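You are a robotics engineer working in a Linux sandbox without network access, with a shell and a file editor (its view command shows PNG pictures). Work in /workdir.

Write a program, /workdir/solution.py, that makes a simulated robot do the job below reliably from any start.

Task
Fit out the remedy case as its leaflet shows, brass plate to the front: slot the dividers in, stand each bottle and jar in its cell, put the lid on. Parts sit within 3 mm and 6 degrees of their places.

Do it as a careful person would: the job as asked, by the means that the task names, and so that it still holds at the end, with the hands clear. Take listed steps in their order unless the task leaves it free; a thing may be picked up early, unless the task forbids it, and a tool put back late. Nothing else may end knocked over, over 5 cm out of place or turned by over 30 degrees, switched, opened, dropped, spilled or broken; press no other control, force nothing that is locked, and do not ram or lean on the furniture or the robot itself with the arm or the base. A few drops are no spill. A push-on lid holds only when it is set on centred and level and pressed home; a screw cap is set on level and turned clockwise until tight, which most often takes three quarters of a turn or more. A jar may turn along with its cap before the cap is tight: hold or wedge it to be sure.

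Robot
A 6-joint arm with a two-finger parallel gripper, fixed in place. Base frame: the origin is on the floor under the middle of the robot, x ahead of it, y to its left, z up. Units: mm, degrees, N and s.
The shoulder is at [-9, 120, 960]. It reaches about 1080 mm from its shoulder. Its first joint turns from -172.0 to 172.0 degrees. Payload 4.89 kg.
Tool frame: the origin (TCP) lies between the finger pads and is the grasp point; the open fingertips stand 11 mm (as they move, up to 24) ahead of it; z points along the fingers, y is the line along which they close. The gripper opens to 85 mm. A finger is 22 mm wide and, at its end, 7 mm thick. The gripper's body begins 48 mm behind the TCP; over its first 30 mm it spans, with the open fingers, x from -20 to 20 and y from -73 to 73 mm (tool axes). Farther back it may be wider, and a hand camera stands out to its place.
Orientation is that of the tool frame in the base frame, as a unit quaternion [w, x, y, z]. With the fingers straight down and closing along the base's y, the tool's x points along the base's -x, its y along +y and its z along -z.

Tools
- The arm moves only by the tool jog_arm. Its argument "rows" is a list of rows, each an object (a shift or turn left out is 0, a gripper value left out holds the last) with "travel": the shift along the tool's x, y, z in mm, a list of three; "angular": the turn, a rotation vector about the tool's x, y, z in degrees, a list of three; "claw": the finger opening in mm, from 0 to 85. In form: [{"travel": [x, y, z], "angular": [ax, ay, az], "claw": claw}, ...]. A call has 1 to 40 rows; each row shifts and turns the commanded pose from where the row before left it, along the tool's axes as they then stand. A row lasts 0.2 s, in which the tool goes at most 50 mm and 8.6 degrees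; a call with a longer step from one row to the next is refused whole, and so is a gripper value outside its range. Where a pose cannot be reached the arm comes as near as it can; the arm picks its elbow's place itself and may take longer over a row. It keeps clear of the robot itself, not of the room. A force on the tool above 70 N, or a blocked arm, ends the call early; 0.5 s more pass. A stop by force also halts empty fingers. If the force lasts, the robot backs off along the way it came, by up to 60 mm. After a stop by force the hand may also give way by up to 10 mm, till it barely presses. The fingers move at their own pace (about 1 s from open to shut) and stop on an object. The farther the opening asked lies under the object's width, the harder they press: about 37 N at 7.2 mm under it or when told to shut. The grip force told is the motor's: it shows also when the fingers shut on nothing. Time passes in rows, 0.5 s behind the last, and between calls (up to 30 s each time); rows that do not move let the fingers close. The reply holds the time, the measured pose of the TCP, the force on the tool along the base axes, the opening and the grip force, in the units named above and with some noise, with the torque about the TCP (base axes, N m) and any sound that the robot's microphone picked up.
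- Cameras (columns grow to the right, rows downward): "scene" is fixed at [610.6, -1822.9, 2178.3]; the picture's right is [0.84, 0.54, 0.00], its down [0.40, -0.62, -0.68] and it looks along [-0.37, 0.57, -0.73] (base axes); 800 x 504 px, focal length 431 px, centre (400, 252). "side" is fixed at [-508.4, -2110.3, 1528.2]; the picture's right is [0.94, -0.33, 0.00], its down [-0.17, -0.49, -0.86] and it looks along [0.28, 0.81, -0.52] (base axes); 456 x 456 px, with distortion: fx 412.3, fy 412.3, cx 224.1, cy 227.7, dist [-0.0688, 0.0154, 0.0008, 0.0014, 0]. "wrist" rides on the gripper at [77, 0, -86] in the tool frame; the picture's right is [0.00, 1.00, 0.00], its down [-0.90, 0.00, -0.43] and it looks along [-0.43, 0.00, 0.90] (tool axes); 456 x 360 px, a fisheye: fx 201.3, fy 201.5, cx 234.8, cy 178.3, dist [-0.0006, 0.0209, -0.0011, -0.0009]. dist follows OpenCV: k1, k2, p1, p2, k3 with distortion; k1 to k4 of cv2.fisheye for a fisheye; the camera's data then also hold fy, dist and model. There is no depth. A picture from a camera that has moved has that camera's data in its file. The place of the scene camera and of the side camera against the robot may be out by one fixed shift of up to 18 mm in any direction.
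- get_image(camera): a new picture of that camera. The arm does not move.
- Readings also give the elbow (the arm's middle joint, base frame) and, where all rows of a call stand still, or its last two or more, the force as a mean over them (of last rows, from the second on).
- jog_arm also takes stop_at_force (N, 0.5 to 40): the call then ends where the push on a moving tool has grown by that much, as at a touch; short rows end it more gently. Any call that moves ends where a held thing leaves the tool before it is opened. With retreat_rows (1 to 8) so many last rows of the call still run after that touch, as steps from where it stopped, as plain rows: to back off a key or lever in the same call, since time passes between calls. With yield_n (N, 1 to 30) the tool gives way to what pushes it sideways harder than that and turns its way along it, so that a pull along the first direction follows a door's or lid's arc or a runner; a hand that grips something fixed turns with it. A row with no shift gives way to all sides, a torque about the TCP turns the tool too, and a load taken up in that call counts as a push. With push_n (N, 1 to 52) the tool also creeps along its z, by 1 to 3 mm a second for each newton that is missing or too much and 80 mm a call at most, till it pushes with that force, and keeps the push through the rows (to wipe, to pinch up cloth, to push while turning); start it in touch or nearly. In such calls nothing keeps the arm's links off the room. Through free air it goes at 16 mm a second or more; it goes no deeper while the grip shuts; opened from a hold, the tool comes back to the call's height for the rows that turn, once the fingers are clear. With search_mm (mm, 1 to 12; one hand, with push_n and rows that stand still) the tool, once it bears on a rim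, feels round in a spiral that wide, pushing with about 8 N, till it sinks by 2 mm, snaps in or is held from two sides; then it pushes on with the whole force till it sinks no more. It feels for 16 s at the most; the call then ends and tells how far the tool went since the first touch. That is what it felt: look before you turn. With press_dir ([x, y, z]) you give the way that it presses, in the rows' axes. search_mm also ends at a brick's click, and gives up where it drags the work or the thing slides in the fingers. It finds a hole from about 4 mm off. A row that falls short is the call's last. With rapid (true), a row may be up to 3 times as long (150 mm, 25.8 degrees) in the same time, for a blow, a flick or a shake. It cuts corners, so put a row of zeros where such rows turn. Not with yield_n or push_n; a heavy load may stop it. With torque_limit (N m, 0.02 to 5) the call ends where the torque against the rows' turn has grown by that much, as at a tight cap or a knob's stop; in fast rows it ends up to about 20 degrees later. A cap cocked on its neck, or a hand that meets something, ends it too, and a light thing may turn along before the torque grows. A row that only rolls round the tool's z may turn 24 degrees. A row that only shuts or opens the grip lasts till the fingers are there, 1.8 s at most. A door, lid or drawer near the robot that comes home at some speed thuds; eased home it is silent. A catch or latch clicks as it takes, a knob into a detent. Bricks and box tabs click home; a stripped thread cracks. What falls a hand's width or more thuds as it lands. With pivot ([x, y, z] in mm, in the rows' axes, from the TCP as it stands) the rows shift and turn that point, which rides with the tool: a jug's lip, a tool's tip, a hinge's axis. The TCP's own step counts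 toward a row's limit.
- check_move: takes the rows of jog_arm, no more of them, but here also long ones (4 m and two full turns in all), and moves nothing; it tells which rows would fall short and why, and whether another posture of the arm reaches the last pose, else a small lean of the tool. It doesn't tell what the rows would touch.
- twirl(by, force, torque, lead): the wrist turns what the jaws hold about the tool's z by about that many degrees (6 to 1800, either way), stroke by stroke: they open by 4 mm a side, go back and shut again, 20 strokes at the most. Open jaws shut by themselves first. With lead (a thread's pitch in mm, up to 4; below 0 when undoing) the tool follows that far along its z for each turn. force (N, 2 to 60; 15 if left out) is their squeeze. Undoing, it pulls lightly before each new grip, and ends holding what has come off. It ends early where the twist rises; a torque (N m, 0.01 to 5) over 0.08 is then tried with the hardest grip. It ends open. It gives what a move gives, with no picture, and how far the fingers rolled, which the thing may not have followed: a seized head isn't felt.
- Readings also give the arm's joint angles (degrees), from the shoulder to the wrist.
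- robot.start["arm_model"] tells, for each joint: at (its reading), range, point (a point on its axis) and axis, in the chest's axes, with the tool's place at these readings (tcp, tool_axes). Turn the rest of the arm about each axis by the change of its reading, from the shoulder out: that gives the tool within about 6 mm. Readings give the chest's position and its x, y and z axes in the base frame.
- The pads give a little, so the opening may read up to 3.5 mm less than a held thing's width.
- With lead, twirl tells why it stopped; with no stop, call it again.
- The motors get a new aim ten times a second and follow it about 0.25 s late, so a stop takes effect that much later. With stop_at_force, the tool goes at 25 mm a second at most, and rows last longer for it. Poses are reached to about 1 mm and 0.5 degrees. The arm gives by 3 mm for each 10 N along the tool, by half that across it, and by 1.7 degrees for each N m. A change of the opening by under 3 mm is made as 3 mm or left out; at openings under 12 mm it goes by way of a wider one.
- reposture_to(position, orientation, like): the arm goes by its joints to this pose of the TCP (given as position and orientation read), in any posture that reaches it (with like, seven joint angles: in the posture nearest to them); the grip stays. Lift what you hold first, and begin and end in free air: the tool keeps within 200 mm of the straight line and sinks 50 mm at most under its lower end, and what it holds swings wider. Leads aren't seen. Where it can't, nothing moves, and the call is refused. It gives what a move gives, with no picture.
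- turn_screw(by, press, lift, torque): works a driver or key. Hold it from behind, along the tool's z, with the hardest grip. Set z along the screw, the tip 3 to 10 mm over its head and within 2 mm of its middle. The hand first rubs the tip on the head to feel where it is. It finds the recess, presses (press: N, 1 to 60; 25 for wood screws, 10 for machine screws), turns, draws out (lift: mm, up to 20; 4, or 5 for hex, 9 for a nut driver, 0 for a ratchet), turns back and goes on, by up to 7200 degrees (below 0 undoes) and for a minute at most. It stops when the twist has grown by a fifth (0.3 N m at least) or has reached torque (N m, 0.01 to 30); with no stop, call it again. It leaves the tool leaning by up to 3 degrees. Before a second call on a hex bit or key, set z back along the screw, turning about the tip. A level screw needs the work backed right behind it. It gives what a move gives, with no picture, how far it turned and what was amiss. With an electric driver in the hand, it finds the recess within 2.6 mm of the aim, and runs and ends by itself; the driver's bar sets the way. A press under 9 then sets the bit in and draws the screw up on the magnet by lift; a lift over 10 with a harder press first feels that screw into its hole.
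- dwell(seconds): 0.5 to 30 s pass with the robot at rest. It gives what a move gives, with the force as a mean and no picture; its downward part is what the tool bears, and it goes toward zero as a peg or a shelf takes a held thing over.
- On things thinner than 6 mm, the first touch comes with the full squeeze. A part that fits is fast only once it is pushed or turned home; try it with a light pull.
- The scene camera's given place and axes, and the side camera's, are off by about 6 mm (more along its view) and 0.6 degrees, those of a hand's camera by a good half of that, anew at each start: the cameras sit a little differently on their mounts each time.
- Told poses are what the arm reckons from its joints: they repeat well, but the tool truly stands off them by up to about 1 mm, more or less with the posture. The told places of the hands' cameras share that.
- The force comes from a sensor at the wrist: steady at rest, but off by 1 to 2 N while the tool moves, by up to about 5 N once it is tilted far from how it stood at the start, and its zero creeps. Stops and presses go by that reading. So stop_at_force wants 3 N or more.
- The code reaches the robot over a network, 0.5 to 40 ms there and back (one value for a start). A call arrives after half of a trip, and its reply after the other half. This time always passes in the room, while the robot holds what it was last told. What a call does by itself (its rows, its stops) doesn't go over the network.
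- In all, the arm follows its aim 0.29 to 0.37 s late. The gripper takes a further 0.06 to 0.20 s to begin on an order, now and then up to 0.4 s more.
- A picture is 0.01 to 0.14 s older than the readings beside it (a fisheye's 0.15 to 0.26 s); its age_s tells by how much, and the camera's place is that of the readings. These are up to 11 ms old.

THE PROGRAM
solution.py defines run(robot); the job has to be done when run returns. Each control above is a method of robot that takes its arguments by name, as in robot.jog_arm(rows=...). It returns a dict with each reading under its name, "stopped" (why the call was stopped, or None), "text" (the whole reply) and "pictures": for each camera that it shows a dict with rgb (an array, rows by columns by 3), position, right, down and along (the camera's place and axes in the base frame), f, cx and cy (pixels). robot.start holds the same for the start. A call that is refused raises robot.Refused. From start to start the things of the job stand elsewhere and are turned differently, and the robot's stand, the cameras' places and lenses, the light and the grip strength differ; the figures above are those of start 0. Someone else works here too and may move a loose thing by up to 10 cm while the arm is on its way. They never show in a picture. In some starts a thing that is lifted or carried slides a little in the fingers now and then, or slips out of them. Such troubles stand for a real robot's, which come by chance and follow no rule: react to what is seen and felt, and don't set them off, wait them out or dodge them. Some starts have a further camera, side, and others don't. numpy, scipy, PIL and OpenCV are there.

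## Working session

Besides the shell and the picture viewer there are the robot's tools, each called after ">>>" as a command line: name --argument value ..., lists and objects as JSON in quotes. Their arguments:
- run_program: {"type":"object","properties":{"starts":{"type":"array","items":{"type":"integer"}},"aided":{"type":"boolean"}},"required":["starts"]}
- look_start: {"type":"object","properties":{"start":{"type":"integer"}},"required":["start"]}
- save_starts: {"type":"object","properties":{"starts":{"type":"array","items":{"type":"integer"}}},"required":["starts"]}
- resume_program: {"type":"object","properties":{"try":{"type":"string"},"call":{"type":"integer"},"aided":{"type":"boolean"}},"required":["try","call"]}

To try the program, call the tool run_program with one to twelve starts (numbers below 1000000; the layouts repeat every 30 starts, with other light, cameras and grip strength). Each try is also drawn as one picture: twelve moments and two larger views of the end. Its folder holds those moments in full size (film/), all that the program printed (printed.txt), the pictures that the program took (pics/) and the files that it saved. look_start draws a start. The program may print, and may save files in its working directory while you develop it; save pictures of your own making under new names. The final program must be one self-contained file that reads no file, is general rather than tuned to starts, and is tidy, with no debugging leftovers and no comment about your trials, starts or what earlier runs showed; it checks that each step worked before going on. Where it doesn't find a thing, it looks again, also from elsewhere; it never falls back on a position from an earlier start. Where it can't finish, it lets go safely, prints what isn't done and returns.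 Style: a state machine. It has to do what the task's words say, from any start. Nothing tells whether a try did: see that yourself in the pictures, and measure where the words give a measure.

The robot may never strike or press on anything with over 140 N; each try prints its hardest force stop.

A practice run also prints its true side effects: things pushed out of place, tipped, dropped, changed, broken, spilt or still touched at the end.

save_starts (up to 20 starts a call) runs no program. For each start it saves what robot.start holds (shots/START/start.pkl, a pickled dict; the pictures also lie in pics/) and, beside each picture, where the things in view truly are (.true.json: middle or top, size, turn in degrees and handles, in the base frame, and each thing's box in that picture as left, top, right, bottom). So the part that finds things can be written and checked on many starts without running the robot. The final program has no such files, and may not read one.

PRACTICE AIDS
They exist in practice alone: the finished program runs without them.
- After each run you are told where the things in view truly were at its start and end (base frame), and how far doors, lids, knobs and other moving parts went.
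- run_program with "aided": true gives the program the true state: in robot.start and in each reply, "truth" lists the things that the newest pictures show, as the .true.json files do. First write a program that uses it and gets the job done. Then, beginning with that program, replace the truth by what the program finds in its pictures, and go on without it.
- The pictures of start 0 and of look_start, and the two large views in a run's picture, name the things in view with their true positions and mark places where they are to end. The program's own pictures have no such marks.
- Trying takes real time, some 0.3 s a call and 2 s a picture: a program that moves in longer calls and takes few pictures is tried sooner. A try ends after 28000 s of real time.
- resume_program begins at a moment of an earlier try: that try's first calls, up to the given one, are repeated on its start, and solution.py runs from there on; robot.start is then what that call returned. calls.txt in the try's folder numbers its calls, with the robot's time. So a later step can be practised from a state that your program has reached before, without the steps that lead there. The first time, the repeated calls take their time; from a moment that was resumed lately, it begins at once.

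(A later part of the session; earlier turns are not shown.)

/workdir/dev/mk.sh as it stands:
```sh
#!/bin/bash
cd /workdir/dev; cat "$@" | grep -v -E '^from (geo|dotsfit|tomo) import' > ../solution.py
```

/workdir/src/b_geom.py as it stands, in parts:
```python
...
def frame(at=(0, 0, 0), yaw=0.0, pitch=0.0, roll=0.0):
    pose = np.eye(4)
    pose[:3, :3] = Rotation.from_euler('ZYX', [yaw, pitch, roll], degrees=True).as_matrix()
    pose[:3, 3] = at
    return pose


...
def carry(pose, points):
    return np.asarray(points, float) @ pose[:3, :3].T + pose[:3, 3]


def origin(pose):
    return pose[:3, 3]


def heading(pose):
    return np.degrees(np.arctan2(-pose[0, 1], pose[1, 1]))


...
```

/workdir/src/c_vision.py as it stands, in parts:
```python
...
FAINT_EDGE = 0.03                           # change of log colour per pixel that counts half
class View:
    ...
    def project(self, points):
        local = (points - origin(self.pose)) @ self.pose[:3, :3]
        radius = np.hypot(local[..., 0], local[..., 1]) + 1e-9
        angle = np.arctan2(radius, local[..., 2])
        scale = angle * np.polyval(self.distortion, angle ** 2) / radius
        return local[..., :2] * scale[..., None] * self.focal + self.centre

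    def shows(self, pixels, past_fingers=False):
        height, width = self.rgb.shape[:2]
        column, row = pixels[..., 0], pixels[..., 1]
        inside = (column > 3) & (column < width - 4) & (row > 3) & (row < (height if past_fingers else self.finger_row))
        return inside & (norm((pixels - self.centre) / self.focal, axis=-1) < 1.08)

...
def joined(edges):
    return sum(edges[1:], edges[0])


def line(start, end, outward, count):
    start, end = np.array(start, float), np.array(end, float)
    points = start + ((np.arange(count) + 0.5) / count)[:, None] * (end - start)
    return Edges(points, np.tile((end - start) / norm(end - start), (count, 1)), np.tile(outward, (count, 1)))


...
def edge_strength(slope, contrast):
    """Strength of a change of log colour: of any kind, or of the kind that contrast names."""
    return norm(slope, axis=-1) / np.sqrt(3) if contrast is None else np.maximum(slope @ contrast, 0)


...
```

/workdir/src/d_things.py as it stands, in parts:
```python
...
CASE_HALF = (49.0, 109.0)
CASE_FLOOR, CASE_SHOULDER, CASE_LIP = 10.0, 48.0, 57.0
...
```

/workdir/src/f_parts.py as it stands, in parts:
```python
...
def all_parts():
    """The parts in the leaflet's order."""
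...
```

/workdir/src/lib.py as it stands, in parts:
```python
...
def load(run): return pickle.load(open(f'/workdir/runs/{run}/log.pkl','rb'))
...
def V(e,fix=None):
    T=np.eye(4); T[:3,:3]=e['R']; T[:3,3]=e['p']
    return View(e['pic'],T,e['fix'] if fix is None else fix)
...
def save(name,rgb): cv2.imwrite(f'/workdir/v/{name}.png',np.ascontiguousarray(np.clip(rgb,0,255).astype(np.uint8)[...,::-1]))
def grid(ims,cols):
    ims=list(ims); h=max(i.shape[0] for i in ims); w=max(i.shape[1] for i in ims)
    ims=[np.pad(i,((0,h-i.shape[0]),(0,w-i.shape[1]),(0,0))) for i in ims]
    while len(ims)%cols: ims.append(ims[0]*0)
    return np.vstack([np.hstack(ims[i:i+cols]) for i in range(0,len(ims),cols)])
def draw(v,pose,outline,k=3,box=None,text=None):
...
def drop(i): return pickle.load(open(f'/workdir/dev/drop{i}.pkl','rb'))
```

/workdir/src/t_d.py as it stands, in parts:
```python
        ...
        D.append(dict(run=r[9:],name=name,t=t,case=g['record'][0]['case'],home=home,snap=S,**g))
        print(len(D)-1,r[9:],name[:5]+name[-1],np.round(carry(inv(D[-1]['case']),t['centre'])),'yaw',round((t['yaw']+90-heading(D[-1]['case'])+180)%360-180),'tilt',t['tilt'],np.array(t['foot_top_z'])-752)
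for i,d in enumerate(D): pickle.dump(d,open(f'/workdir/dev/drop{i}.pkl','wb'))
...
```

View /workdir/v/a.png

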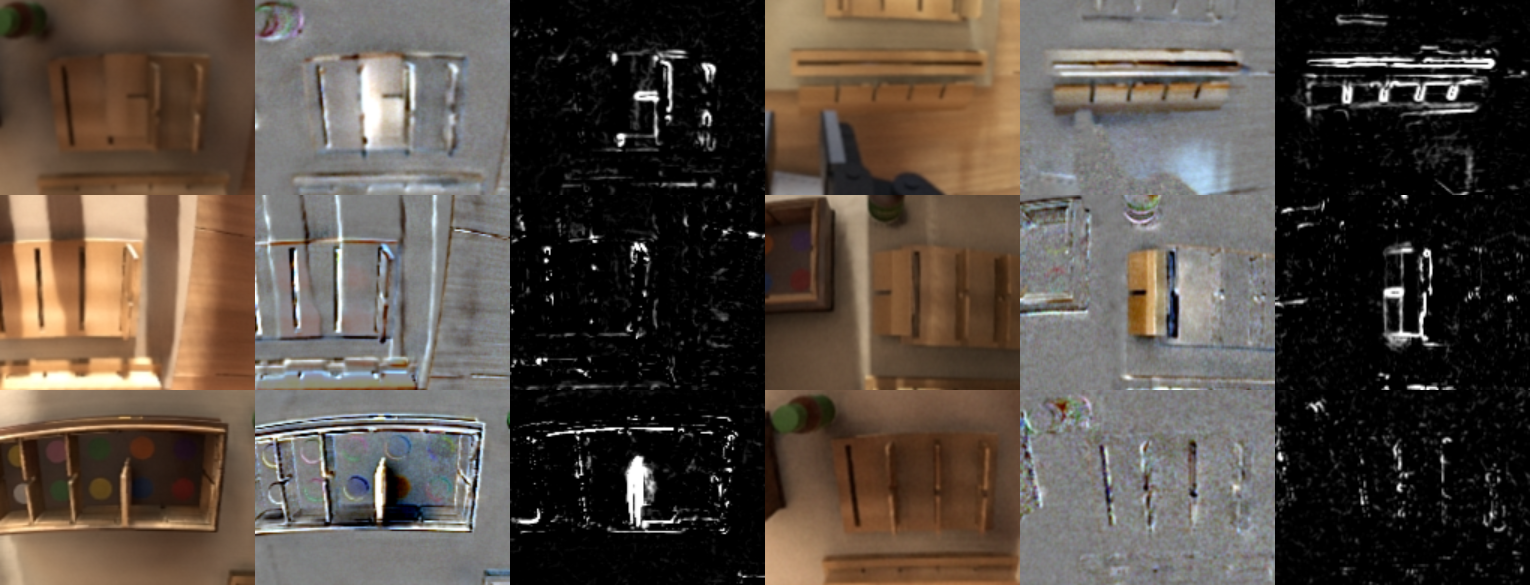

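```bash
cd /workdir/src; cat > t_f0.py <<'E'
def change_map(before, after, level):
    """Where a view differs from an earlier one from the same spot, from 0 to 1."""
    rows, columns = np.mgrid[:after.rgb.shape[0], :after.rgb.shape[1]]
    ground = np.mgrid[-150:151:50, -200:201:50, 0:1].reshape(3, -1).T + np.r_[origin(after.pose)[:2], level]
    warp, _ = cv2.findHomography(before.project(ground), after.project(ground))
    old, new = (cv2.GaussianBlur(np.log(rgb), (0, 0), 1.0) for rgb in
                (cv2.warpPerspective(before.rgb, warp, after.rgb.shape[1::-1], borderMode=cv2.BORDER_REPLICATE), after.rgb))
    new -= np.median((new - old)[60:240, 100:360], axis=(0, 1))
    slack = 0.3 * (cv2.dilate(old, None) - cv2.erode(old, None))
    change = np.maximum(abs(new - old) - slack, 0).max(-1)
    return change ** 2 / (change ** 2 + 0.05 ** 2)

def edge_maps(view, blur):
    down, right = np.gradient(cv2.GaussianBlur(np.log(view.rgb), (0, 0), 0.8), axis=(0, 1))
    strength = np.array([edge_strength(np.cos(a) * down - np.sin(a) * right, None) for a in np.arange(12) * np.pi / 12])
    strength = np.maximum(strength - 1.5 * np.roll(strength, 6, axis=0), 0)
    strength = strength / (strength + 0.5 * FAINT_EDGE)
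    return ndimage.gaussian_filter(strength, (0, blur, blur)) - 0.6*ndimage.gaussian_filter(strength, (0, 3+blur, 3+blur))

def plate_edges(h):
    n=int(h/5)
    sides=[line((-h,0,z),(h,0,z),o,min(n,14)) for z,o in((0,-Z),(40,Z))]+[line((s*h,0,0),(s*h,0,40),s*X,5) for s in(-1,1)]
    notches,zs=((0,),(20,40)) if h<50 else ((-60,-20,20,60),(0,20))
    return joined(sides+[line((x+2*s,0,zs[0]),(x+2*s,0,zs[1]),-s*X,4 if h<50 else 2) for x in notches for s in(-1,1)])

def lookup(view, points):
    pixels = view.project(points)
    shown = view.shows(pixels)
    column, row = np.moveaxis(np.rint(pixels * shown[..., None]).astype(int), -1, 0)
    return pixels, shown, row, column

def score(turns, centres, h, changes, edgemaps):
    R=turns.as_matrix().astype(np.float32); total=np.zeros(len(R))
    if changes:
        face=np.mgrid[-1:1:(h//9+3)*1j,0:1,-1:1:4j].reshape(3,-1).T*(h-3,0,17)
        points=np.einsum('nij,kj->nki',R,face)+centres[:,None]
        for view,change in changes:
            _,shown,row,column=lookup(view,points)
            sight=centres-origin(view.pose); size=abs(np.sum(sight*R[:,:,1],1))/norm(sight,axis=1)+0.08
            total+=WR*size*np.mean(shown*change[row,column],1)/len(changes)
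    if edgemaps:
        e=plate_edges(h)
        points=np.einsum('nij,kj->nki',R,e.points-20*Z)+centres[:,None]; along=np.einsum('nij,kj->nki',R,e.along)
        for view,maps in edgemaps:
            pixels,shown,row,column=lookup(view,points)
            way=view.project(points+along)-pixels
            d=np.rint(np.arctan2(way[...,1],way[...,0])*12/np.pi).astype(int)%12
            total+=np.mean(shown*maps[d,row,column],1)/len(edgemaps)
    return total
WR=0.6
def climb(turns,centres,f,h,plan,random):
    for keep,size,rounds,blur in plan:
        s=f(turns,centres,blur); best=np.argsort(-s)[:keep]; turns,centres,s=turns[best],centres[best],s[best]
        for _ in range(rounds):
            k=np.repeat(np.arange(len(s)),6)
            step=random.standard_normal((len(k),6))*size*(random.random((len(k),6))<0.5); step[::6]=0
            t=turns[k]*Rotation.from_rotvec(step[:,3:]/(20,h,h)); c=centres[k]+turns[k].apply(step[:,:3])
            v=f(t,c,blur).reshape(-1,6); b=v.argmax(1)+6*np.arange(len(s)); turns,centres,s=t[b],c[b],v.max(1)
    best=np.argsort(-s); return turns[best],centres[best],s[best]
def topose(t,c):
    P=np.eye(4); P[:3,:3]=t.as_matrix(); P[:3,3]=c; return P@frame(-20*Z)
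def err(P,t,h):
    z=carry(P,[(x,y,z) for x in(-h,h) for y in(-1.5,1.5) for z in(0,40)])[:,2]
    return np.r_[carry(P,20*Z)-t['centre'],z.min()-t['foot_top_z'][0],z.max()-t['foot_top_z'][1]]
E
cat > t_f1.py <<'E'
import sys
exec(open('lib.py').read()); exec(open('t_f0.py').read())
np.set_printoptions(precision=0)
def one(i):
    d=drop(i); h=40.5 if 'short' in d['name'] else 100.5; t0=time.time(); random=np.random.default_rng(0)
    case=d['case']; home=d['home']; after=[V(e) for e in d['after']]; close=[V(e) for e in d['close']]
    changes=[]
    for e,v in zip(d['record'],after):
        m=change_map(V(e),v,case[2,3]+25)-0.4
        cv2.fillConvexPoly(m,cv2.convexHull(np.rint(v.project(carry(home,[(x,y,z) for x in(-h-3,h+3) for y in(-5,5) for z in(8,42)]))).astype(np.int32)),0)
        changes.append((v,m))
    em={b:[(v,edge_maps(v,b)) for v in after+close] for b in(2.5,1.2,0.6)}
    cm={b:[(v,cv2.GaussianBlur(m,(0,0),b or 3)) for v,m in changes] for b in(0,2.5,1.2,.6)}
    spots=carry(case,np.mgrid[-150:220:5,-160:380:5,-10:90:5].reshape(3,-1).T)
    w=0
    for v,m in changes:
        _,shown,row,col=lookup(v,spots); w=w+shown*cv2.GaussianBlur(m+.3,(0,0),6)[row,col]
    spots=spots[np.argsort(-w)[:6000]]
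    N=30000
    c=np.vstack([spots[random.integers(0,len(spots),N)]]); T=Rotation.random(N,random_state=0)
    T,c,s=climb(T,c,lambda t,c,b:score(t,c,h,cm[b],b and em[b][:4]),h,[(600,8,6,0),(200,4,10,2.5),(50,2,12,1.2)],random)
    e1=err(topose(T[0],c[0]),d['t'],h); s1=s[0]
    n=60; T=Rotation.concatenate([T,Rotation.from_matrix(home[:3,:3])*Rotation.from_rotvec(random.normal(0,2,(n,3))/(20,h/2,h))]); c=np.vstack([c,carry(home,25*Z)+random.normal(0,5,(n,3))])
    T,c,s=climb(T,c,lambda t,c,b:score(t,c,h,cm[b],em[b]),h,[(110,4,10,2.5),(50,2,16,1.2),(10,1,20,.6),(3,.4,15,.6)],random)
    P=topose(T[0],c[0]); e2=err(P,d['t'],h)
    print(i,e1,'%.2f'%s1,e2,'%.2f edge %.2f'%(s[0],score(T[:1],c[:1],h,None,em[.6][4:])[0]),'BAD' if abs(e2).max()>3.5 else '','%.0fs'%(time.time()-t0),flush=True)
    return cv2.resize(draw(close[0],P,plate_edges(h),k=3 if h<50 else 1.5,box=(100,100) if h<50 else (220,220),text=str(i)),(190,190),interpolation=cv2.INTER_AREA)
from multiprocessing import Pool
cv2.setNumThreads(1)
ims=Pool(2).map(one,[int(a) for a in sys.argv[1:]] or range(37),1); save('a',grid(ims,8))
E
OMP_NUM_THREADS=1 python t_f1.py
```

```text
1 [-1. -1.  0. -2.  4.] 0.67 [-1. -1.  1.  0.  3.] 0.79 edge 0.51  5s
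0 [-0.  1.  0. -6.  8.] 0.36 [-1.  0.  2. -0.  5.] 0.43 edge 0.34 BAD 5s
2 [0. 1. 2. 2. 2.] 0.61 [ 1. -1.  1.  2.  1.] 0.72 edge 0.47  4s
3 [  17.   28.  -60. -105.  -16.] 0.30 [ 1.  1. -3. -4. -2.] 0.33 edge 0.35 BAD 6s
4 [ -35. -198.  -37.  -48.  -26.] 0.32 [ 1.  1.  0.  1. -1.] 0.33 edge 0.39  4s
5 [ 1. 14. -1.  5. -6.] 0.43 [-2. 13. -3.  2. -9.] 0.44 edge 0.25 BAD 4s
6 [ 0. -0. -2. -2. -2.] 0.51 [ 0.  0. -1. -2. -2.] 0.57 edge 0.44  5s
7 [  4.  24. -29. -36. -23.] 0.27 [ 0. -0. -3. -4. -2.] 0.34 edge 0.33 BAD 4s
8 [-4. -0. -7. -9. -5.] 0.33 [ 1. -0.  2.  0.  3.] 0.42 edge 0.38  6s
9 [ 2. -1.  0.  1. -1.] 0.33 [ 2. -0.  2.  2.  1.] 0.43 edge 0.39  6s
10 [-1.  0.  2. -0.  5.] 0.69 [-1.  0.  1.  1.  3.] 0.81 edge 0.53  4s
11 [ 99. -38.  -8. -23.   6.] 0.33 [0. 2. 2. 1. 2.] 0.32 edge 0.42  4s
12 [  6.   3.  -6. -13.   1.] 0.33 [ 5.  3. -6. -8. -4.] 0.32 edge 0.29 BAD 5s
13 [ -51. -178.  -24.  -45.   -3.] 0.29 [-1.  1. -1. -2. -1.] 0.29 edge 0.36  4s
14 [-1. -0. -3. -3. -3.] 0.68 [-1.  1.  0.  1. -1.] 0.75 edge 0.50  4s
15 [  2.   0. -13. -16.  -9.] 0.27 [ 0.  1. -2. -1. -2.] 0.33 edge 0.40  4s
16 [  9.  30. -21.  13. -56.] 0.41 [ 11.  32. -14.  28. -56.] 0.45 edge 0.30 BAD 6s
17 [ -2.  -1.  21. -10.  52.] 0.36 [ 5. -0. 11. -1. 23.] 0.35 edge 0.34 BAD 6s
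18 [-1. -1.  1.  1.  0.] 0.61 [-0. -2.  0.  0.  1.] 0.68 edge 0.43  4s
19 [ 1. -0.  0.  0. -0.] 0.75 [-0.  0.  0.  1. -1.] 0.84 edge 0.51  4s
20 [ 75. -11.   2. -11.  15.] 0.32 [-1.  2.  3.  2.  4.] 0.32 edge 0.33 BAD 5s
21 [-0.  2. -1. -6.  4.] 0.49 [-25.  21.   1.  -3.   5.] 0.59 edge 0.41 BAD 4s
22 [-9. -2. -6. -4. -8.] 0.38 [ -5.  -0. -14.   0. -28.] 0.41 edge 0.20 BAD 6s
23 [ 14.  -5. -28. -68.  14.] 0.28 [ 2.  1. -4.  1. -9.] 0.32 edge 0.38 BAD 6s
24 [  6.  -7. -15.  11. -41.] 0.47 [  5.   0. -11.   7. -30.] 0.49 edge 0.21 BAD 4s
25 [-0. -0.  1.  1.  1.] 0.64 [-0. -0.  0.  0.  1.] 0.73 edge 0.50  4s
27 [108. -49. -46. -70. -23.] 0.30 [-1. -5. 11. 11. 12.] 0.34 edge 0.36 BAD 4s
26 [ 12.  33. -40. -85.   7.] 0.31 [ 0.  2. -3.  2. -6.] 0.36 edge 0.39 BAD 5s
28 [ 6. 10.  7. -1. 14.] 0.25 [-1.  0.  1. -0.  1.] 0.33 edge 0.32  4s
29 [ 19.  33. -24.  14. -62.] 0.44 [ 19.  34. -21.  15. -57.] 0.45 edge 0.22 BAD 5s
30 [ -86. -118.   41.   23.   59.] 0.17 [-2.  1. -3. -4. -2.] 0.33 edge 0.40 BAD 4s
31 [ 0. -0. -2. -6.  3.] 0.37 [-0.  2.  1. -1.  3.] 0.44 edge 0.34  4s
32 [-0.  1. -3. -4. -2.] 0.29 [-1.  2. -4. -5. -3.] 0.37 edge 0.40 BAD 4s
33 [ 11.  13.  -6.  34. -45.] 0.44 [ 12.  13. -10.  25. -46.] 0.46 edge 0.28 BAD 5s
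34 [ -2.  -7. -27. -48.  -6.] 0.33 [-1.  1. -5. -5. -5.] 0.37 edge 0.39 BAD 4s
35 [-1. -1.  2.  2.  2.] 0.68 [-1. -1.  1.  2.  2.] 0.78 edge 0.53  4s
36 [-16.  -2.   7.  13.   1.] 0.36 [ 1. -0.  1.  2.  1.] 0.45 edge 0.48  5s
```

```bash
cd /workdir/src; python - <<'E'
import json,glob
for t in (lambda d:d['things'] if isinstance(d,dict) else d)(json.load(open(glob.glob('/workdir/shots/0/pics/*scene.true.json')[0]))):
    if any(k in t['name'] for k in('board','leaflet','remedy')): print(t)
E
cat > t_f0.py <<'E'
class Ground:
    CORNER = frame((400, 600, 0))
    def __init__(self, board, blocks):
        self.to_grid = self.CORNER @ inv(board)
        heights = np.full((1200, 800), -12, np.float32)
        for pose, half, top in blocks:
            corners = carry(self.to_grid @ pose, np.array([(-1, -1, 1), (1, -1, 1), (1, 1, 1), (-1, 1, 1)]) * (*half, top))
            cv2.fillConvexPoly(heights, np.rint(corners[:, :2]).astype(np.int32), float(corners[0, 2]))
        self.least, self.most = ndimage.minimum_filter(heights, 5), ndimage.maximum_filter(heights, 5)
    def clearance(self, points, heights):
        local = carry(self.to_grid, points)
        column, row = np.moveaxis(np.clip(np.rint(local[..., :2]), 0, (799, 1199)).astype(int), -1, 0)
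        return (local[..., 2] - heights[row, column]).min(-1)
def ground_of(d):
    S=d['snap']; case=d['case']; parts=all_parts(); n=[p.name for p in parts].index(d['name'])
    B=[(case,(150,360),0),(case,CASE_HALF,CASE_SHOULDER),(case,(45,105),CASE_LIP),(case,(41,101),51),(case,(38,98),CASE_FLOOR)]
    B+=[(S['racks'][0],(49.5,76),13),(S['racks'][1],(12.5,109),13)]
    for k,p in enumerate(parts[:5]):
        slot=S['racks'][k==4]@p.slot
        B+=[(slot,(p.half_length+1,2),40 if k>n else 0),(case@p.goal,(p.half_length,1),40 if S['parts'][k]['done'] else 0)]
    return Ground(case,B)
def change_map(before, after, level):
    ground = np.mgrid[-150:151:50, -200:201:50, 0:1].reshape(3, -1).T + np.r_[origin(after.pose)[:2], level]
    warp, _ = cv2.findHomography(before.project(ground), after.project(ground))
    old, new = (cv2.GaussianBlur(np.log(rgb), (0, 0), 1.0) for rgb in
                (cv2.warpPerspective(before.rgb, warp, after.rgb.shape[1::-1], borderMode=cv2.BORDER_REPLICATE), after.rgb))
    new -= np.median((new - old)[60:240, 100:360], axis=(0, 1))
    slack = 0.4 * (cv2.dilate(old, None) - cv2.erode(old, None))
    change = np.maximum(abs(new - old) - slack, 0).max(-1)
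    return change ** 2 / (change ** 2 + 0.06 ** 2)

def edge_maps(view, blur):
    down, right = np.gradient(cv2.GaussianBlur(np.log(view.rgb), (0, 0), 0.7), axis=(0, 1))
    strength = np.array([edge_strength(np.cos(a) * down - np.sin(a) * right, None) for a in np.arange(12) * np.pi / 12])
    strength = np.maximum(strength - 1.5 * np.roll(strength, 6, axis=0), 0)
    strength = strength / (strength + 0.7 * FAINT_EDGE)
    return ndimage.gaussian_filter(strength, (0, blur, blur)) - 0.6*ndimage.gaussian_filter(strength, (0, 3+blur, 3+blur))-0.06

def plate_edges(h):
    n=int(h/5); out=[]
    notches,zs=((0,),(20,40)) if h<50 else ((-60,-20,20,60),(0,20))
    for y in(-1.5,1.5):
        out+=[line((-h,y,z),(h,y,z),o,min(n,12)) for z,o in((0,-Z),(40,Z))]+[line((s*h,y,0),(s*h,y,40),s*X,4) for s in(-1,1)]
        out+=[line((x+2*s,y,zs[0]),(x+2*s,y,zs[1]),-s*X,3 if h<50 else 2) for x in notches for s in(-1,1)]
    return joined(out)

def lookup(view, points):
    pixels = view.project(points)
    shown = view.shows(pixels)
    column, row = np.moveaxis(np.rint(pixels * shown[..., None]).astype(int), -1, 0)
    return pixels, shown, row, column

def score(turns, centres, h, changes, edgemaps, G):
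    R=turns.as_matrix(); total=np.zeros(len(R)); Rt=R.transpose(0,2,1)
    face=np.mgrid[-1:1:(h//6+3)*1j,0:1,-1:1:5j].reshape(3,-1).T*(h-1,0,19)
    points=face@Rt+centres[:,None]
    for view,change in changes:
        _,shown,row,column=lookup(view,points)
        sight=centres-origin(view.pose); size=abs(np.sum(sight*R[:,:,1],1))/norm(sight,axis=1)+0.3
        total+=WR*size*np.mean(shown*change[row,column],1)/len(changes)
    e=plate_edges(h)
    points=(e.points-20*Z)@Rt+centres[:,None]
    if G:
        rim=joined([line((-h,0,z),(h,0,z),Z,int(h/2)) for z in(-20,20)]+[line((x,0,-20),(x,0,20),Z,8) for x in(-h,h)]).points@Rt+centres[:,None]
        total-=0.01*(np.maximum(-G.clearance(rim,G.least)-1,0)+np.maximum(G.clearance(rim,G.most)-2.5,0))
    if edgemaps:
        along=e.along@Rt
        for view,maps in edgemaps:
            pixels,shown,row,column=lookup(view,points)
            way=view.project(points+along)-pixels
            d=np.rint(np.arctan2(way[...,1],way[...,0])*12/np.pi).astype(int)%12
            eye=turns.apply(origin(view.pose)-centres,inverse=True); eye/=norm(eye,axis=1,keepdims=True)
            w=np.where(eye[:,1:2]*e.points[:,1]>0,1,np.clip(1.3*eye@e.outward.T,0,1))*np.sqrt(1.0001-(eye@e.along.T)**2)**WL
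            total+=2*np.mean(w*shown*maps[d,row,column],1)/len(edgemaps)
    return total
WR=0.3; WL=0.5
def climb(turns,centres,f,h,plan,random):
    for keep,size,rounds,blur in plan:
        s=f(turns,centres,blur); best=np.argsort(-s)[:keep]; turns,centres,s=turns[best],centres[best],s[best]
        for _ in range(rounds):
            k=np.repeat(np.arange(len(s)),6)
            step=random.standard_normal((len(k),6))*size*(random.random((len(k),6))<0.5); step[::6]=0
            t=turns[k]*Rotation.from_rotvec(step[:,3:]/(20,h,h)); pivot=random.uniform(-1,1,(len(k),3))*(h,0,20)
            c=centres[k]+turns[k].apply(step[:,:3]+pivot)-t.apply(pivot)
            v=f(t,c,blur).reshape(-1,6); b=v.argmax(1)+6*np.arange(len(s)); turns,centres,s=t[b],c[b],v.max(1)
    best=np.argsort(-s); return turns[best],centres[best],s[best]
def topose(t,c):
    P=np.eye(4); P[:3,:3]=t.as_matrix(); P[:3,3]=c; return P@frame(-20*Z)
def err(P,t,h):
    z=carry(P,[(x,y,z) for x in(-h,h) for y in(-1.5,1.5) for z in(0,40)])[:,2]
    return np.r_[carry(P,20*Z)-t['centre'],z.min()-t['foot_top_z'][0],z.max()-t['foot_top_z'][1]]
E
cat > t_f1.py <<'E'
import sys
exec(open('lib.py').read()); exec(open('t_f0.py').read())
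def one(i):
    d=drop(i); h=40.5 if 'short' in d['name'] else 100.5; t0=time.time(); random=np.random.default_rng(0)
    case=d['case']; home=d['home']; after=[V(e) for e in d['after']]; close=[V(e) for e in d['close']]; G=ground_of(d)
    changes=[]
    for e,v in zip(d['record'],after):
        m=change_map(V(e),v,case[2,3]+25)-0.5
        cv2.fillConvexPoly(m,cv2.convexHull(np.rint(v.project(carry(home,[(x,y,z) for x in(-h-3,h+3) for y in(-5,5) for z in(0,42)]))).astype(np.int32)),0)
        changes.append((v,m))
    em={b:[(v,edge_maps(v,b)) for v in after+close] for b in(2.5,1.2,0.6)}
    cm={b:[(v,cv2.GaussianBlur(m,(0,0),b or 2)) for v,m in changes] for b in(0,2.5,1.2,.6)}
    spots=carry(case,np.mgrid[-150:220:5,-160:380:5,-10:90:5].reshape(3,-1).T); spots=spots[G.clearance(spots[:,None],G.least)>-1]
    w=0
    for v,m in changes:
        _,shown,row,col=lookup(v,spots); w=w+shown*cv2.GaussianBlur(m+.4,(0,0),5)[row,col]
    spots=spots[np.argsort(-w)[:2500]]
    N=8000; Ts=[];cs=[]; out=''
    for spread,roll in(((8,12,4),0),((180,180,5),0),((180,180,180),0),((180,10,20),90),((180,10,20),-90)):
        c=spots[random.integers(0,len(spots),N)]
        T=Rotation.from_euler('ZYX',random.normal((heading(home),0,roll),spread,(N,3)),degrees=True)
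        T,c,s=climb(T,c,lambda t,c,b:score(t,c,h,cm[b],b and em[b][:4],G),h,[(200,6,4,0),(50,4,10,2.5),(12,2,12,1.2)],random)
        Ts.append(T); cs.append(c); out+=' %.2f/%.0f'%(s[0],norm(c[0]-d['t']['centre']))
    n=40; T=Rotation.concatenate(Ts+[Rotation.from_matrix(home[:3,:3])*Rotation.from_rotvec(random.normal(0,2,(n,3))/(20,h/2,h))]); c=np.vstack(cs+[carry(home,25*Z)+random.normal(0,5,(n,3))])
    T,c,s=climb(T,c,lambda t,c,b:score(t,c,h,cm[b],em[b],G),h,[(100,4,10,2.5),(50,2,16,1.2),(12,1,20,.6),(3,.4,15,.6)],random)
    P=topose(T[0],c[0]); e2=err(P,d['t'],h)
    print(i,out,np.rint(e2).astype(int),'%.2f edge %.2f'%(s[0],score(T[:1],c[:1],h,[],em[.6][4:],None)[0]),'tilt %.0f/%d'%(np.degrees(np.arccos(P[2,2])),d['t']['tilt']),'BAD' if abs(e2).max()>3.5 else '','%.0fs'%(time.time()-t0),flush=True)
    return cv2.resize(draw(close[0],P,plate_edges(h),k=3 if h<50 else 1.5,box=(100,100) if h<50 else (220,220),text=str(i)),(190,190),interpolation=cv2.INTER_AREA)
from multiprocessing import Pool
cv2.setNumThreads(1)
ims=Pool(2).map(one,[int(a) for a in sys.argv[1:]] or range(37),1); save('a',grid(ims,8))
E
OMP_NUM_THREADS=1 python t_f1.py
```

```text
0  0.22/3 0.16/37 0.22/2 0.25/1 0.24/0 [-1  0  1 -2  4] 0.32 edge 0.29 tilt 98/90 BAD 6s
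1  0.22/236 0.33/6 0.40/3 0.45/1 0.44/1 [-1 -1  0 -1  2] 0.58 edge 0.49 tilt 91/90  6s
2  0.40/2 0.40/1 0.40/1 0.41/1 0.40/1 [ 0 -1  0  0  1] 0.51 edge 0.44 tilt 62/64  6s
3  0.23/11 0.23/15 0.20/26 0.22/19 0.22/26 [ 0  0 -1 -1  0] 0.27 edge 0.32 tilt 0/0  9s
4  0.21/2 0.20/3 0.20/2 0.19/3 0.20/94 [1 0 2 2 0] 0.29 edge 0.34 tilt 6/8  6s
5  0.33/1 0.32/1 0.27/268 0.26/269 0.25/268 [1 0 0 0 0] 0.38 edge 0.36 tilt 2/0  6s
6  0.24/217 0.38/1 0.39/2 0.28/214 0.28/214 [1 0 1 0 0] 0.44 edge 0.36 tilt 89/90  6s
7  0.22/6 0.22/4 0.20/7 0.20/11 0.17/15 [ 0 -1 -5 -5 -5] 0.29 edge 0.32 tilt 3/0 BAD 6s
8  0.24/56 0.23/61 0.23/62 0.24/24 0.23/23 [1 0 0 0 1] 0.33 edge 0.37 tilt 111/111  9s
9  0.20/63 0.25/66 0.23/1 0.23/2 0.23/2 [0 1 2 1 3] 0.33 edge 0.36 tilt 111/108  8s
10  0.22/223 0.30/6 0.47/2 0.47/1 0.45/1 [0 1 0 0 1] 0.61 edge 0.51 tilt 89/90  6s
11  0.21/10 0.21/10 0.21/13 0.21/7 0.18/12 [-1  0  0 -1 -1] 0.28 edge 0.37 tilt 8/8  6s
13  0.23/5 0.21/10 0.20/10 0.21/8 0.19/11 [ 0  0  3 -1  6] 0.25 edge 0.26 tilt 5/0 BAD 6s
12  0.25/2 0.26/32 0.26/22 0.26/17 0.26/20 [-1  0  1  1  2] 0.30 edge 0.29 tilt 2/0  9s
14  0.37/3 0.41/4 0.47/3 0.52/2 0.50/3 [-1  0 -1 -2  0] 0.61 edge 0.50 tilt 102/103  6s
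15  0.22/3 0.22/3 0.20/11 0.21/5 0.21/4 [-1  2 -1  0  0] 0.28 edge 0.31 tilt 9/8  6s
17  0.28/16 0.29/19 0.31/13 0.32/23 0.33/14 [-2 -1  6  5  7] 0.32 edge 0.30 tilt 6/0 BAD 9s
16  0.31/4 0.31/2 0.28/2 0.25/11 0.27/10 [-1 -1  0  1 -3] 0.40 edge 0.41 tilt 18/19  9s
18  0.37/1 0.42/2 0.40/3 0.43/2 0.43/1 [ 0 -1  1  1  0] 0.52 edge 0.44 tilt 121/121  6s
19  0.21/315 0.53/1 0.53/2 0.53/1 0.52/2 [ 0  0 -1 -1 -1] 0.64 edge 0.49 tilt 93/93  6s
20  0.22/5 0.21/7 0.21/6 0.21/7 0.21/6 [0 1 1 0 1] 0.26 edge 0.30 tilt 3/0  6s
21  0.30/3 0.26/8 0.30/32 0.31/3 0.31/4 [0 1 1 0 2] 0.42 edge 0.39 tilt 69/70  6s
22  0.28/0 0.26/3 0.23/27 0.22/38 0.20/25 [-1  1  0  0  0] 0.35 edge 0.31 tilt 3/2  9s
23  0.22/2 0.21/7 0.20/17 0.21/15 0.21/12 [ 1 -1 -1  0 -1] 0.29 edge 0.31 tilt 3/3  9s
24  0.24/29 0.42/2 0.42/2 0.30/262 0.26/21 [ 0  0  0 -1 -1] 0.50 edge 0.41 tilt 90/90  6s
25  0.26/29 0.47/2 0.48/2 0.50/1 0.49/1 [ 0  1 -1 -1  0] 0.60 edge 0.49 tilt 91/90  6s
27  0.19/11 0.19/10 0.18/9 0.19/17 0.19/16 [  0  14  -9   8 -26] 0.26 edge 0.30 tilt 86/8 BAD 6s
26  0.27/8 0.25/9 0.25/7 0.26/3 0.25/9 [ 0  1  2  7 -2] 0.33 edge 0.35 tilt 1/3 BAD 9s
28  0.22/1 0.19/11 0.18/6 0.18/8 0.21/4 [-1  0  0 -1  0] 0.28 edge 0.30 tilt 11/11  6s
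29  0.32/2 0.28/2 0.27/9 0.25/40 0.28/9 [0 0 1 2 0] 0.42 edge 0.41 tilt 21/21  9s
30  0.22/2 0.22/1 0.20/3 0.20/2 0.20/2 [-1  0 -1 -2 -2] 0.32 edge 0.37 tilt 8/8  6s
31  0.28/30 0.20/43 0.20/39 0.22/2 0.22/1 [ 18 -21  11 -12  36] 0.36 edge 0.37 tilt 12/90 BAD 6s
32  0.27/0 0.26/1 0.22/2 0.22/1 0.25/3 [-1  1 -3 -4 -1] 0.35 edge 0.37 tilt 3/0 BAD 6s
34  0.29/4 0.29/6 0.21/20 0.29/4 0.26/6 [-1  0 -1 -3  1] 0.34 edge 0.35 tilt 4/1  6s
33  0.33/1 0.32/3 0.29/12 0.28/5 0.29/10 [ 0  1  1  3 -1] 0.43 edge 0.42 tilt 15/16  9s
35  0.49/1 0.50/1 0.51/2 0.52/1 0.51/2 [-1  0  0  0  1] 0.63 edge 0.52 tilt 77/77  6s
36  0.31/26 0.27/60 0.30/28 0.30/28 0.31/23 [-18  -4   9  11   7] 0.35 edge 0.37 tilt 67/118 BAD 9s
```

```bash
cd /workdir/src; ls -la; cat mk.sh; wc -l *.py; cat a_head.py b_geom.py
```

```text
total 240
drwxr-xr-x 2 agent agent  4096 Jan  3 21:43 .
drwxr-xr-x 9 agent agent  4096 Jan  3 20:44 ..
-rw-r--r-- 1 agent agent   651 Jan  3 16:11 a_head.py
-rw-r--r-- 1 agent agent  1412 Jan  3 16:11 b_geom.py
-rw-r--r-- 1 agent agent 12860 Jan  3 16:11 c_vision.py
-rw-r--r-- 1 agent agent  2784 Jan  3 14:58 cals.pkl
-rw-r--r-- 1 agent agent   362 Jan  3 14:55 cals.py
-rw-r--r-- 1 agent agent 11572 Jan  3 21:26 d_things.py
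-rw-r--r-- 1 agent agent  6336 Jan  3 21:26 e_arm.py
-rw-r--r-- 1 agent agent  9258 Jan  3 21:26 f_parts.py
-rw-r--r-- 1 agent agent 17346 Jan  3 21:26 g_job.py
-rw-r--r-- 1 agent agent  1658 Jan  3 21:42 lib.py
-rwxr-xr-x 1 agent agent   137 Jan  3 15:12 mk.sh
-rw-r--r-- 1 agent agent  1641 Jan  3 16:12 summ.py
-rw-r--r-- 1 agent agent   981 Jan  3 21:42 t_a.py
-rw-r--r-- 1 agent agent   298 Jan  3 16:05 t_c1.py
-rw-r--r-- 1 agent agent  1025 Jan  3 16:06 t_c2.py
-rw-r--r-- 1 agent agent  1658 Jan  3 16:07 t_c3.py
-rw-r--r-- 1 agent agent  1346 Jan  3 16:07 t_c4.py
-rw-r--r-- 1 agent agent   664 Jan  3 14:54 t_cal.py
-rw-r--r-- 1 agent agent   570 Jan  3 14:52 t_case.py
-rw-r--r-- 1 agent agent  1474 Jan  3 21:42 t_d.py
-rw-r--r-- 1 agent agent  1366 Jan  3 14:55 t_dims.py
-rw-r--r-- 1 agent agent  1992 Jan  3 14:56 t_dims2.py
-rw-r--r-- 1 agent agent   985 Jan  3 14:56 t_dims3.py
-rw-r--r-- 1 agent agent  5543 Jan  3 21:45 t_f0.py
-rw-r--r-- 1 agent agent  2468 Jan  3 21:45 t_f1.py
-rw-r--r-- 1 agent agent  1902 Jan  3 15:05 t_h.py
-rw-r--r-- 1 agent agent   520 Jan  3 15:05 t_h2.py
-rw-r--r-- 1 agent agent   684 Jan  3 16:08 t_l1.py
-rw-r--r-- 1 agent agent   905 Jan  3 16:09 t_l2.py
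-rw-r--r-- 1 agent agent   864 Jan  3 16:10 t_p1.py
-rw-r--r-- 1 agent agent   796 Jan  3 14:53 t_prof.py
-rw-r--r-- 1 agent agent  1067 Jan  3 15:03 t_r.py
-rw-r--r-- 1 agent agent   737 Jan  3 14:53 t_scan.py
-rw-r--r-- 1 agent agent   664 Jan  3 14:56 t_v1.py
-rw-r--r-- 1 agent agent  1485 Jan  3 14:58 t_v2.py
-rw-r--r-- 1 agent agent  1012 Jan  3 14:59 t_v3.py
-rw-r--r-- 1 agent agent   579 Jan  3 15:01 t_v4.py
-rw-r--r-- 1 agent agent  1739 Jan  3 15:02 t_v5.py
-rw-r--r-- 1 agent agent  1448 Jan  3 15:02 t_v6.py
-rw-r--r-- 1 agent agent  1807 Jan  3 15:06 t_v7.py
-rw-r--r-- 1 agent agent  5610 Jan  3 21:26 x_dev.py
-rw-r--r-- 1 agent agent  1803 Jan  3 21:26 x_drop.py
-rw-r--r-- 1 agent agent   370 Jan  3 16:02 x_peek.py
-rw-r--r-- 1 agent agent   823 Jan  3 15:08 x_reach.py
#!/bin/bash
cd /workdir/src; cat [a-g]_*.py "$@" > ../solution.py; python -c "import ast;ast.parse(open('/workdir/solution.py').read())"
    16 a_head.py
    52 b_geom.py
   247 c_vision.py
     9 cals.py
   226 d_things.py
   144 e_arm.py
   205 f_parts.py
   388 g_job.py
    27 lib.py
    22 summ.py
    18 t_a.py
     8 t_c1.py
    18 t_c2.py
    27 t_c3.py
    25 t_c4.py
    12 t_cal.py
    11 t_case.py
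    20 t_d.py
    22 t_dims.py
    32 t_dims2.py
    19 t_dims3.py
    91 t_f0.py
    31 t_f1.py
    29 t_h.py
     9 t_h2.py
     9 t_l1.py
    13 t_l2.py
    14 t_p1.py
    14 t_prof.py
    15 t_r.py
    13 t_scan.py
    11 t_v1.py
    28 t_v2.py
    15 t_v3.py
    12 t_v4.py
    28 t_v5.py
    24 t_v6.py
    30 t_v7.py
    88 x_dev.py
    31 x_drop.py
     9 x_peek.py
    18 x_reach.py
  2080 total
"""Fit out the remedy case: short dividers, long divider, bottles, jars, lid.

Everything is found with the wrist camera, by matching known outlines to the edges in its pictures.
Poses are 4 x 4 matrices in the base frame; units are mm, degrees and N. A thing's own frame has its
origin in the middle of its underside, z up. The case's x points from its brass plate to its back.
"""
from dataclasses import dataclass
from operator import itemgetter

import cv2
import numpy as np
from numpy.linalg import inv, norm
from scipy import ndimage
from scipy.optimize import least_squares, linear_sum_assignment
from scipy.spatial.transform import Rotation


# ---------------------------------------------------------------------------------------------- poses

X, Y, Z = np.eye(3)
first = itemgetter(0)


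def frame(at=(0, 0, 0), yaw=0.0, pitch=0.0, roll=0.0):
    pose = np.eye(4)
    pose[:3, :3] = Rotation.from_euler('ZYX', [yaw, pitch, roll], degrees=True).as_matrix()
    pose[:3, 3] = at
    return pose


def nudge(step):
    """The pose for a shift and a rotation vector, given as six numbers."""
    pose = frame(step[:3])
    pose[:3, :3] = Rotation.from_rotvec(step[3:6], degrees=True).as_matrix()
    return pose


def difference(start, end):
    """Shift and rotation vector that lead from one pose to another, in the first one's axes."""
    step = inv(start) @ end
    return np.r_[step[:3, 3], Rotation.from_matrix(step[:3, :3]).as_rotvec(degrees=True)]


def carry(pose, points):
    return np.asarray(points, float) @ pose[:3, :3].T + pose[:3, 3]


def origin(pose):
    return pose[:3, 3]


def heading(pose):
    return np.degrees(np.arctan2(-pose[0, 1], pose[1, 1]))


def raised(pose, by):
    return frame(by * Z) @ pose


def gap(one, other):
    """Level distance between two poses."""
    return norm(origin(one)[:2] - origin(other)[:2])


def hand(at, yaw=0.0, tilt=0.0, roll=0.0):
    """Tool pose with the fingers down. A positive tilt lowers the camera's side."""
    return frame(at, yaw, -tilt, roll) @ np.diag([-1.0, 1.0, -1.0, 1.0])
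```

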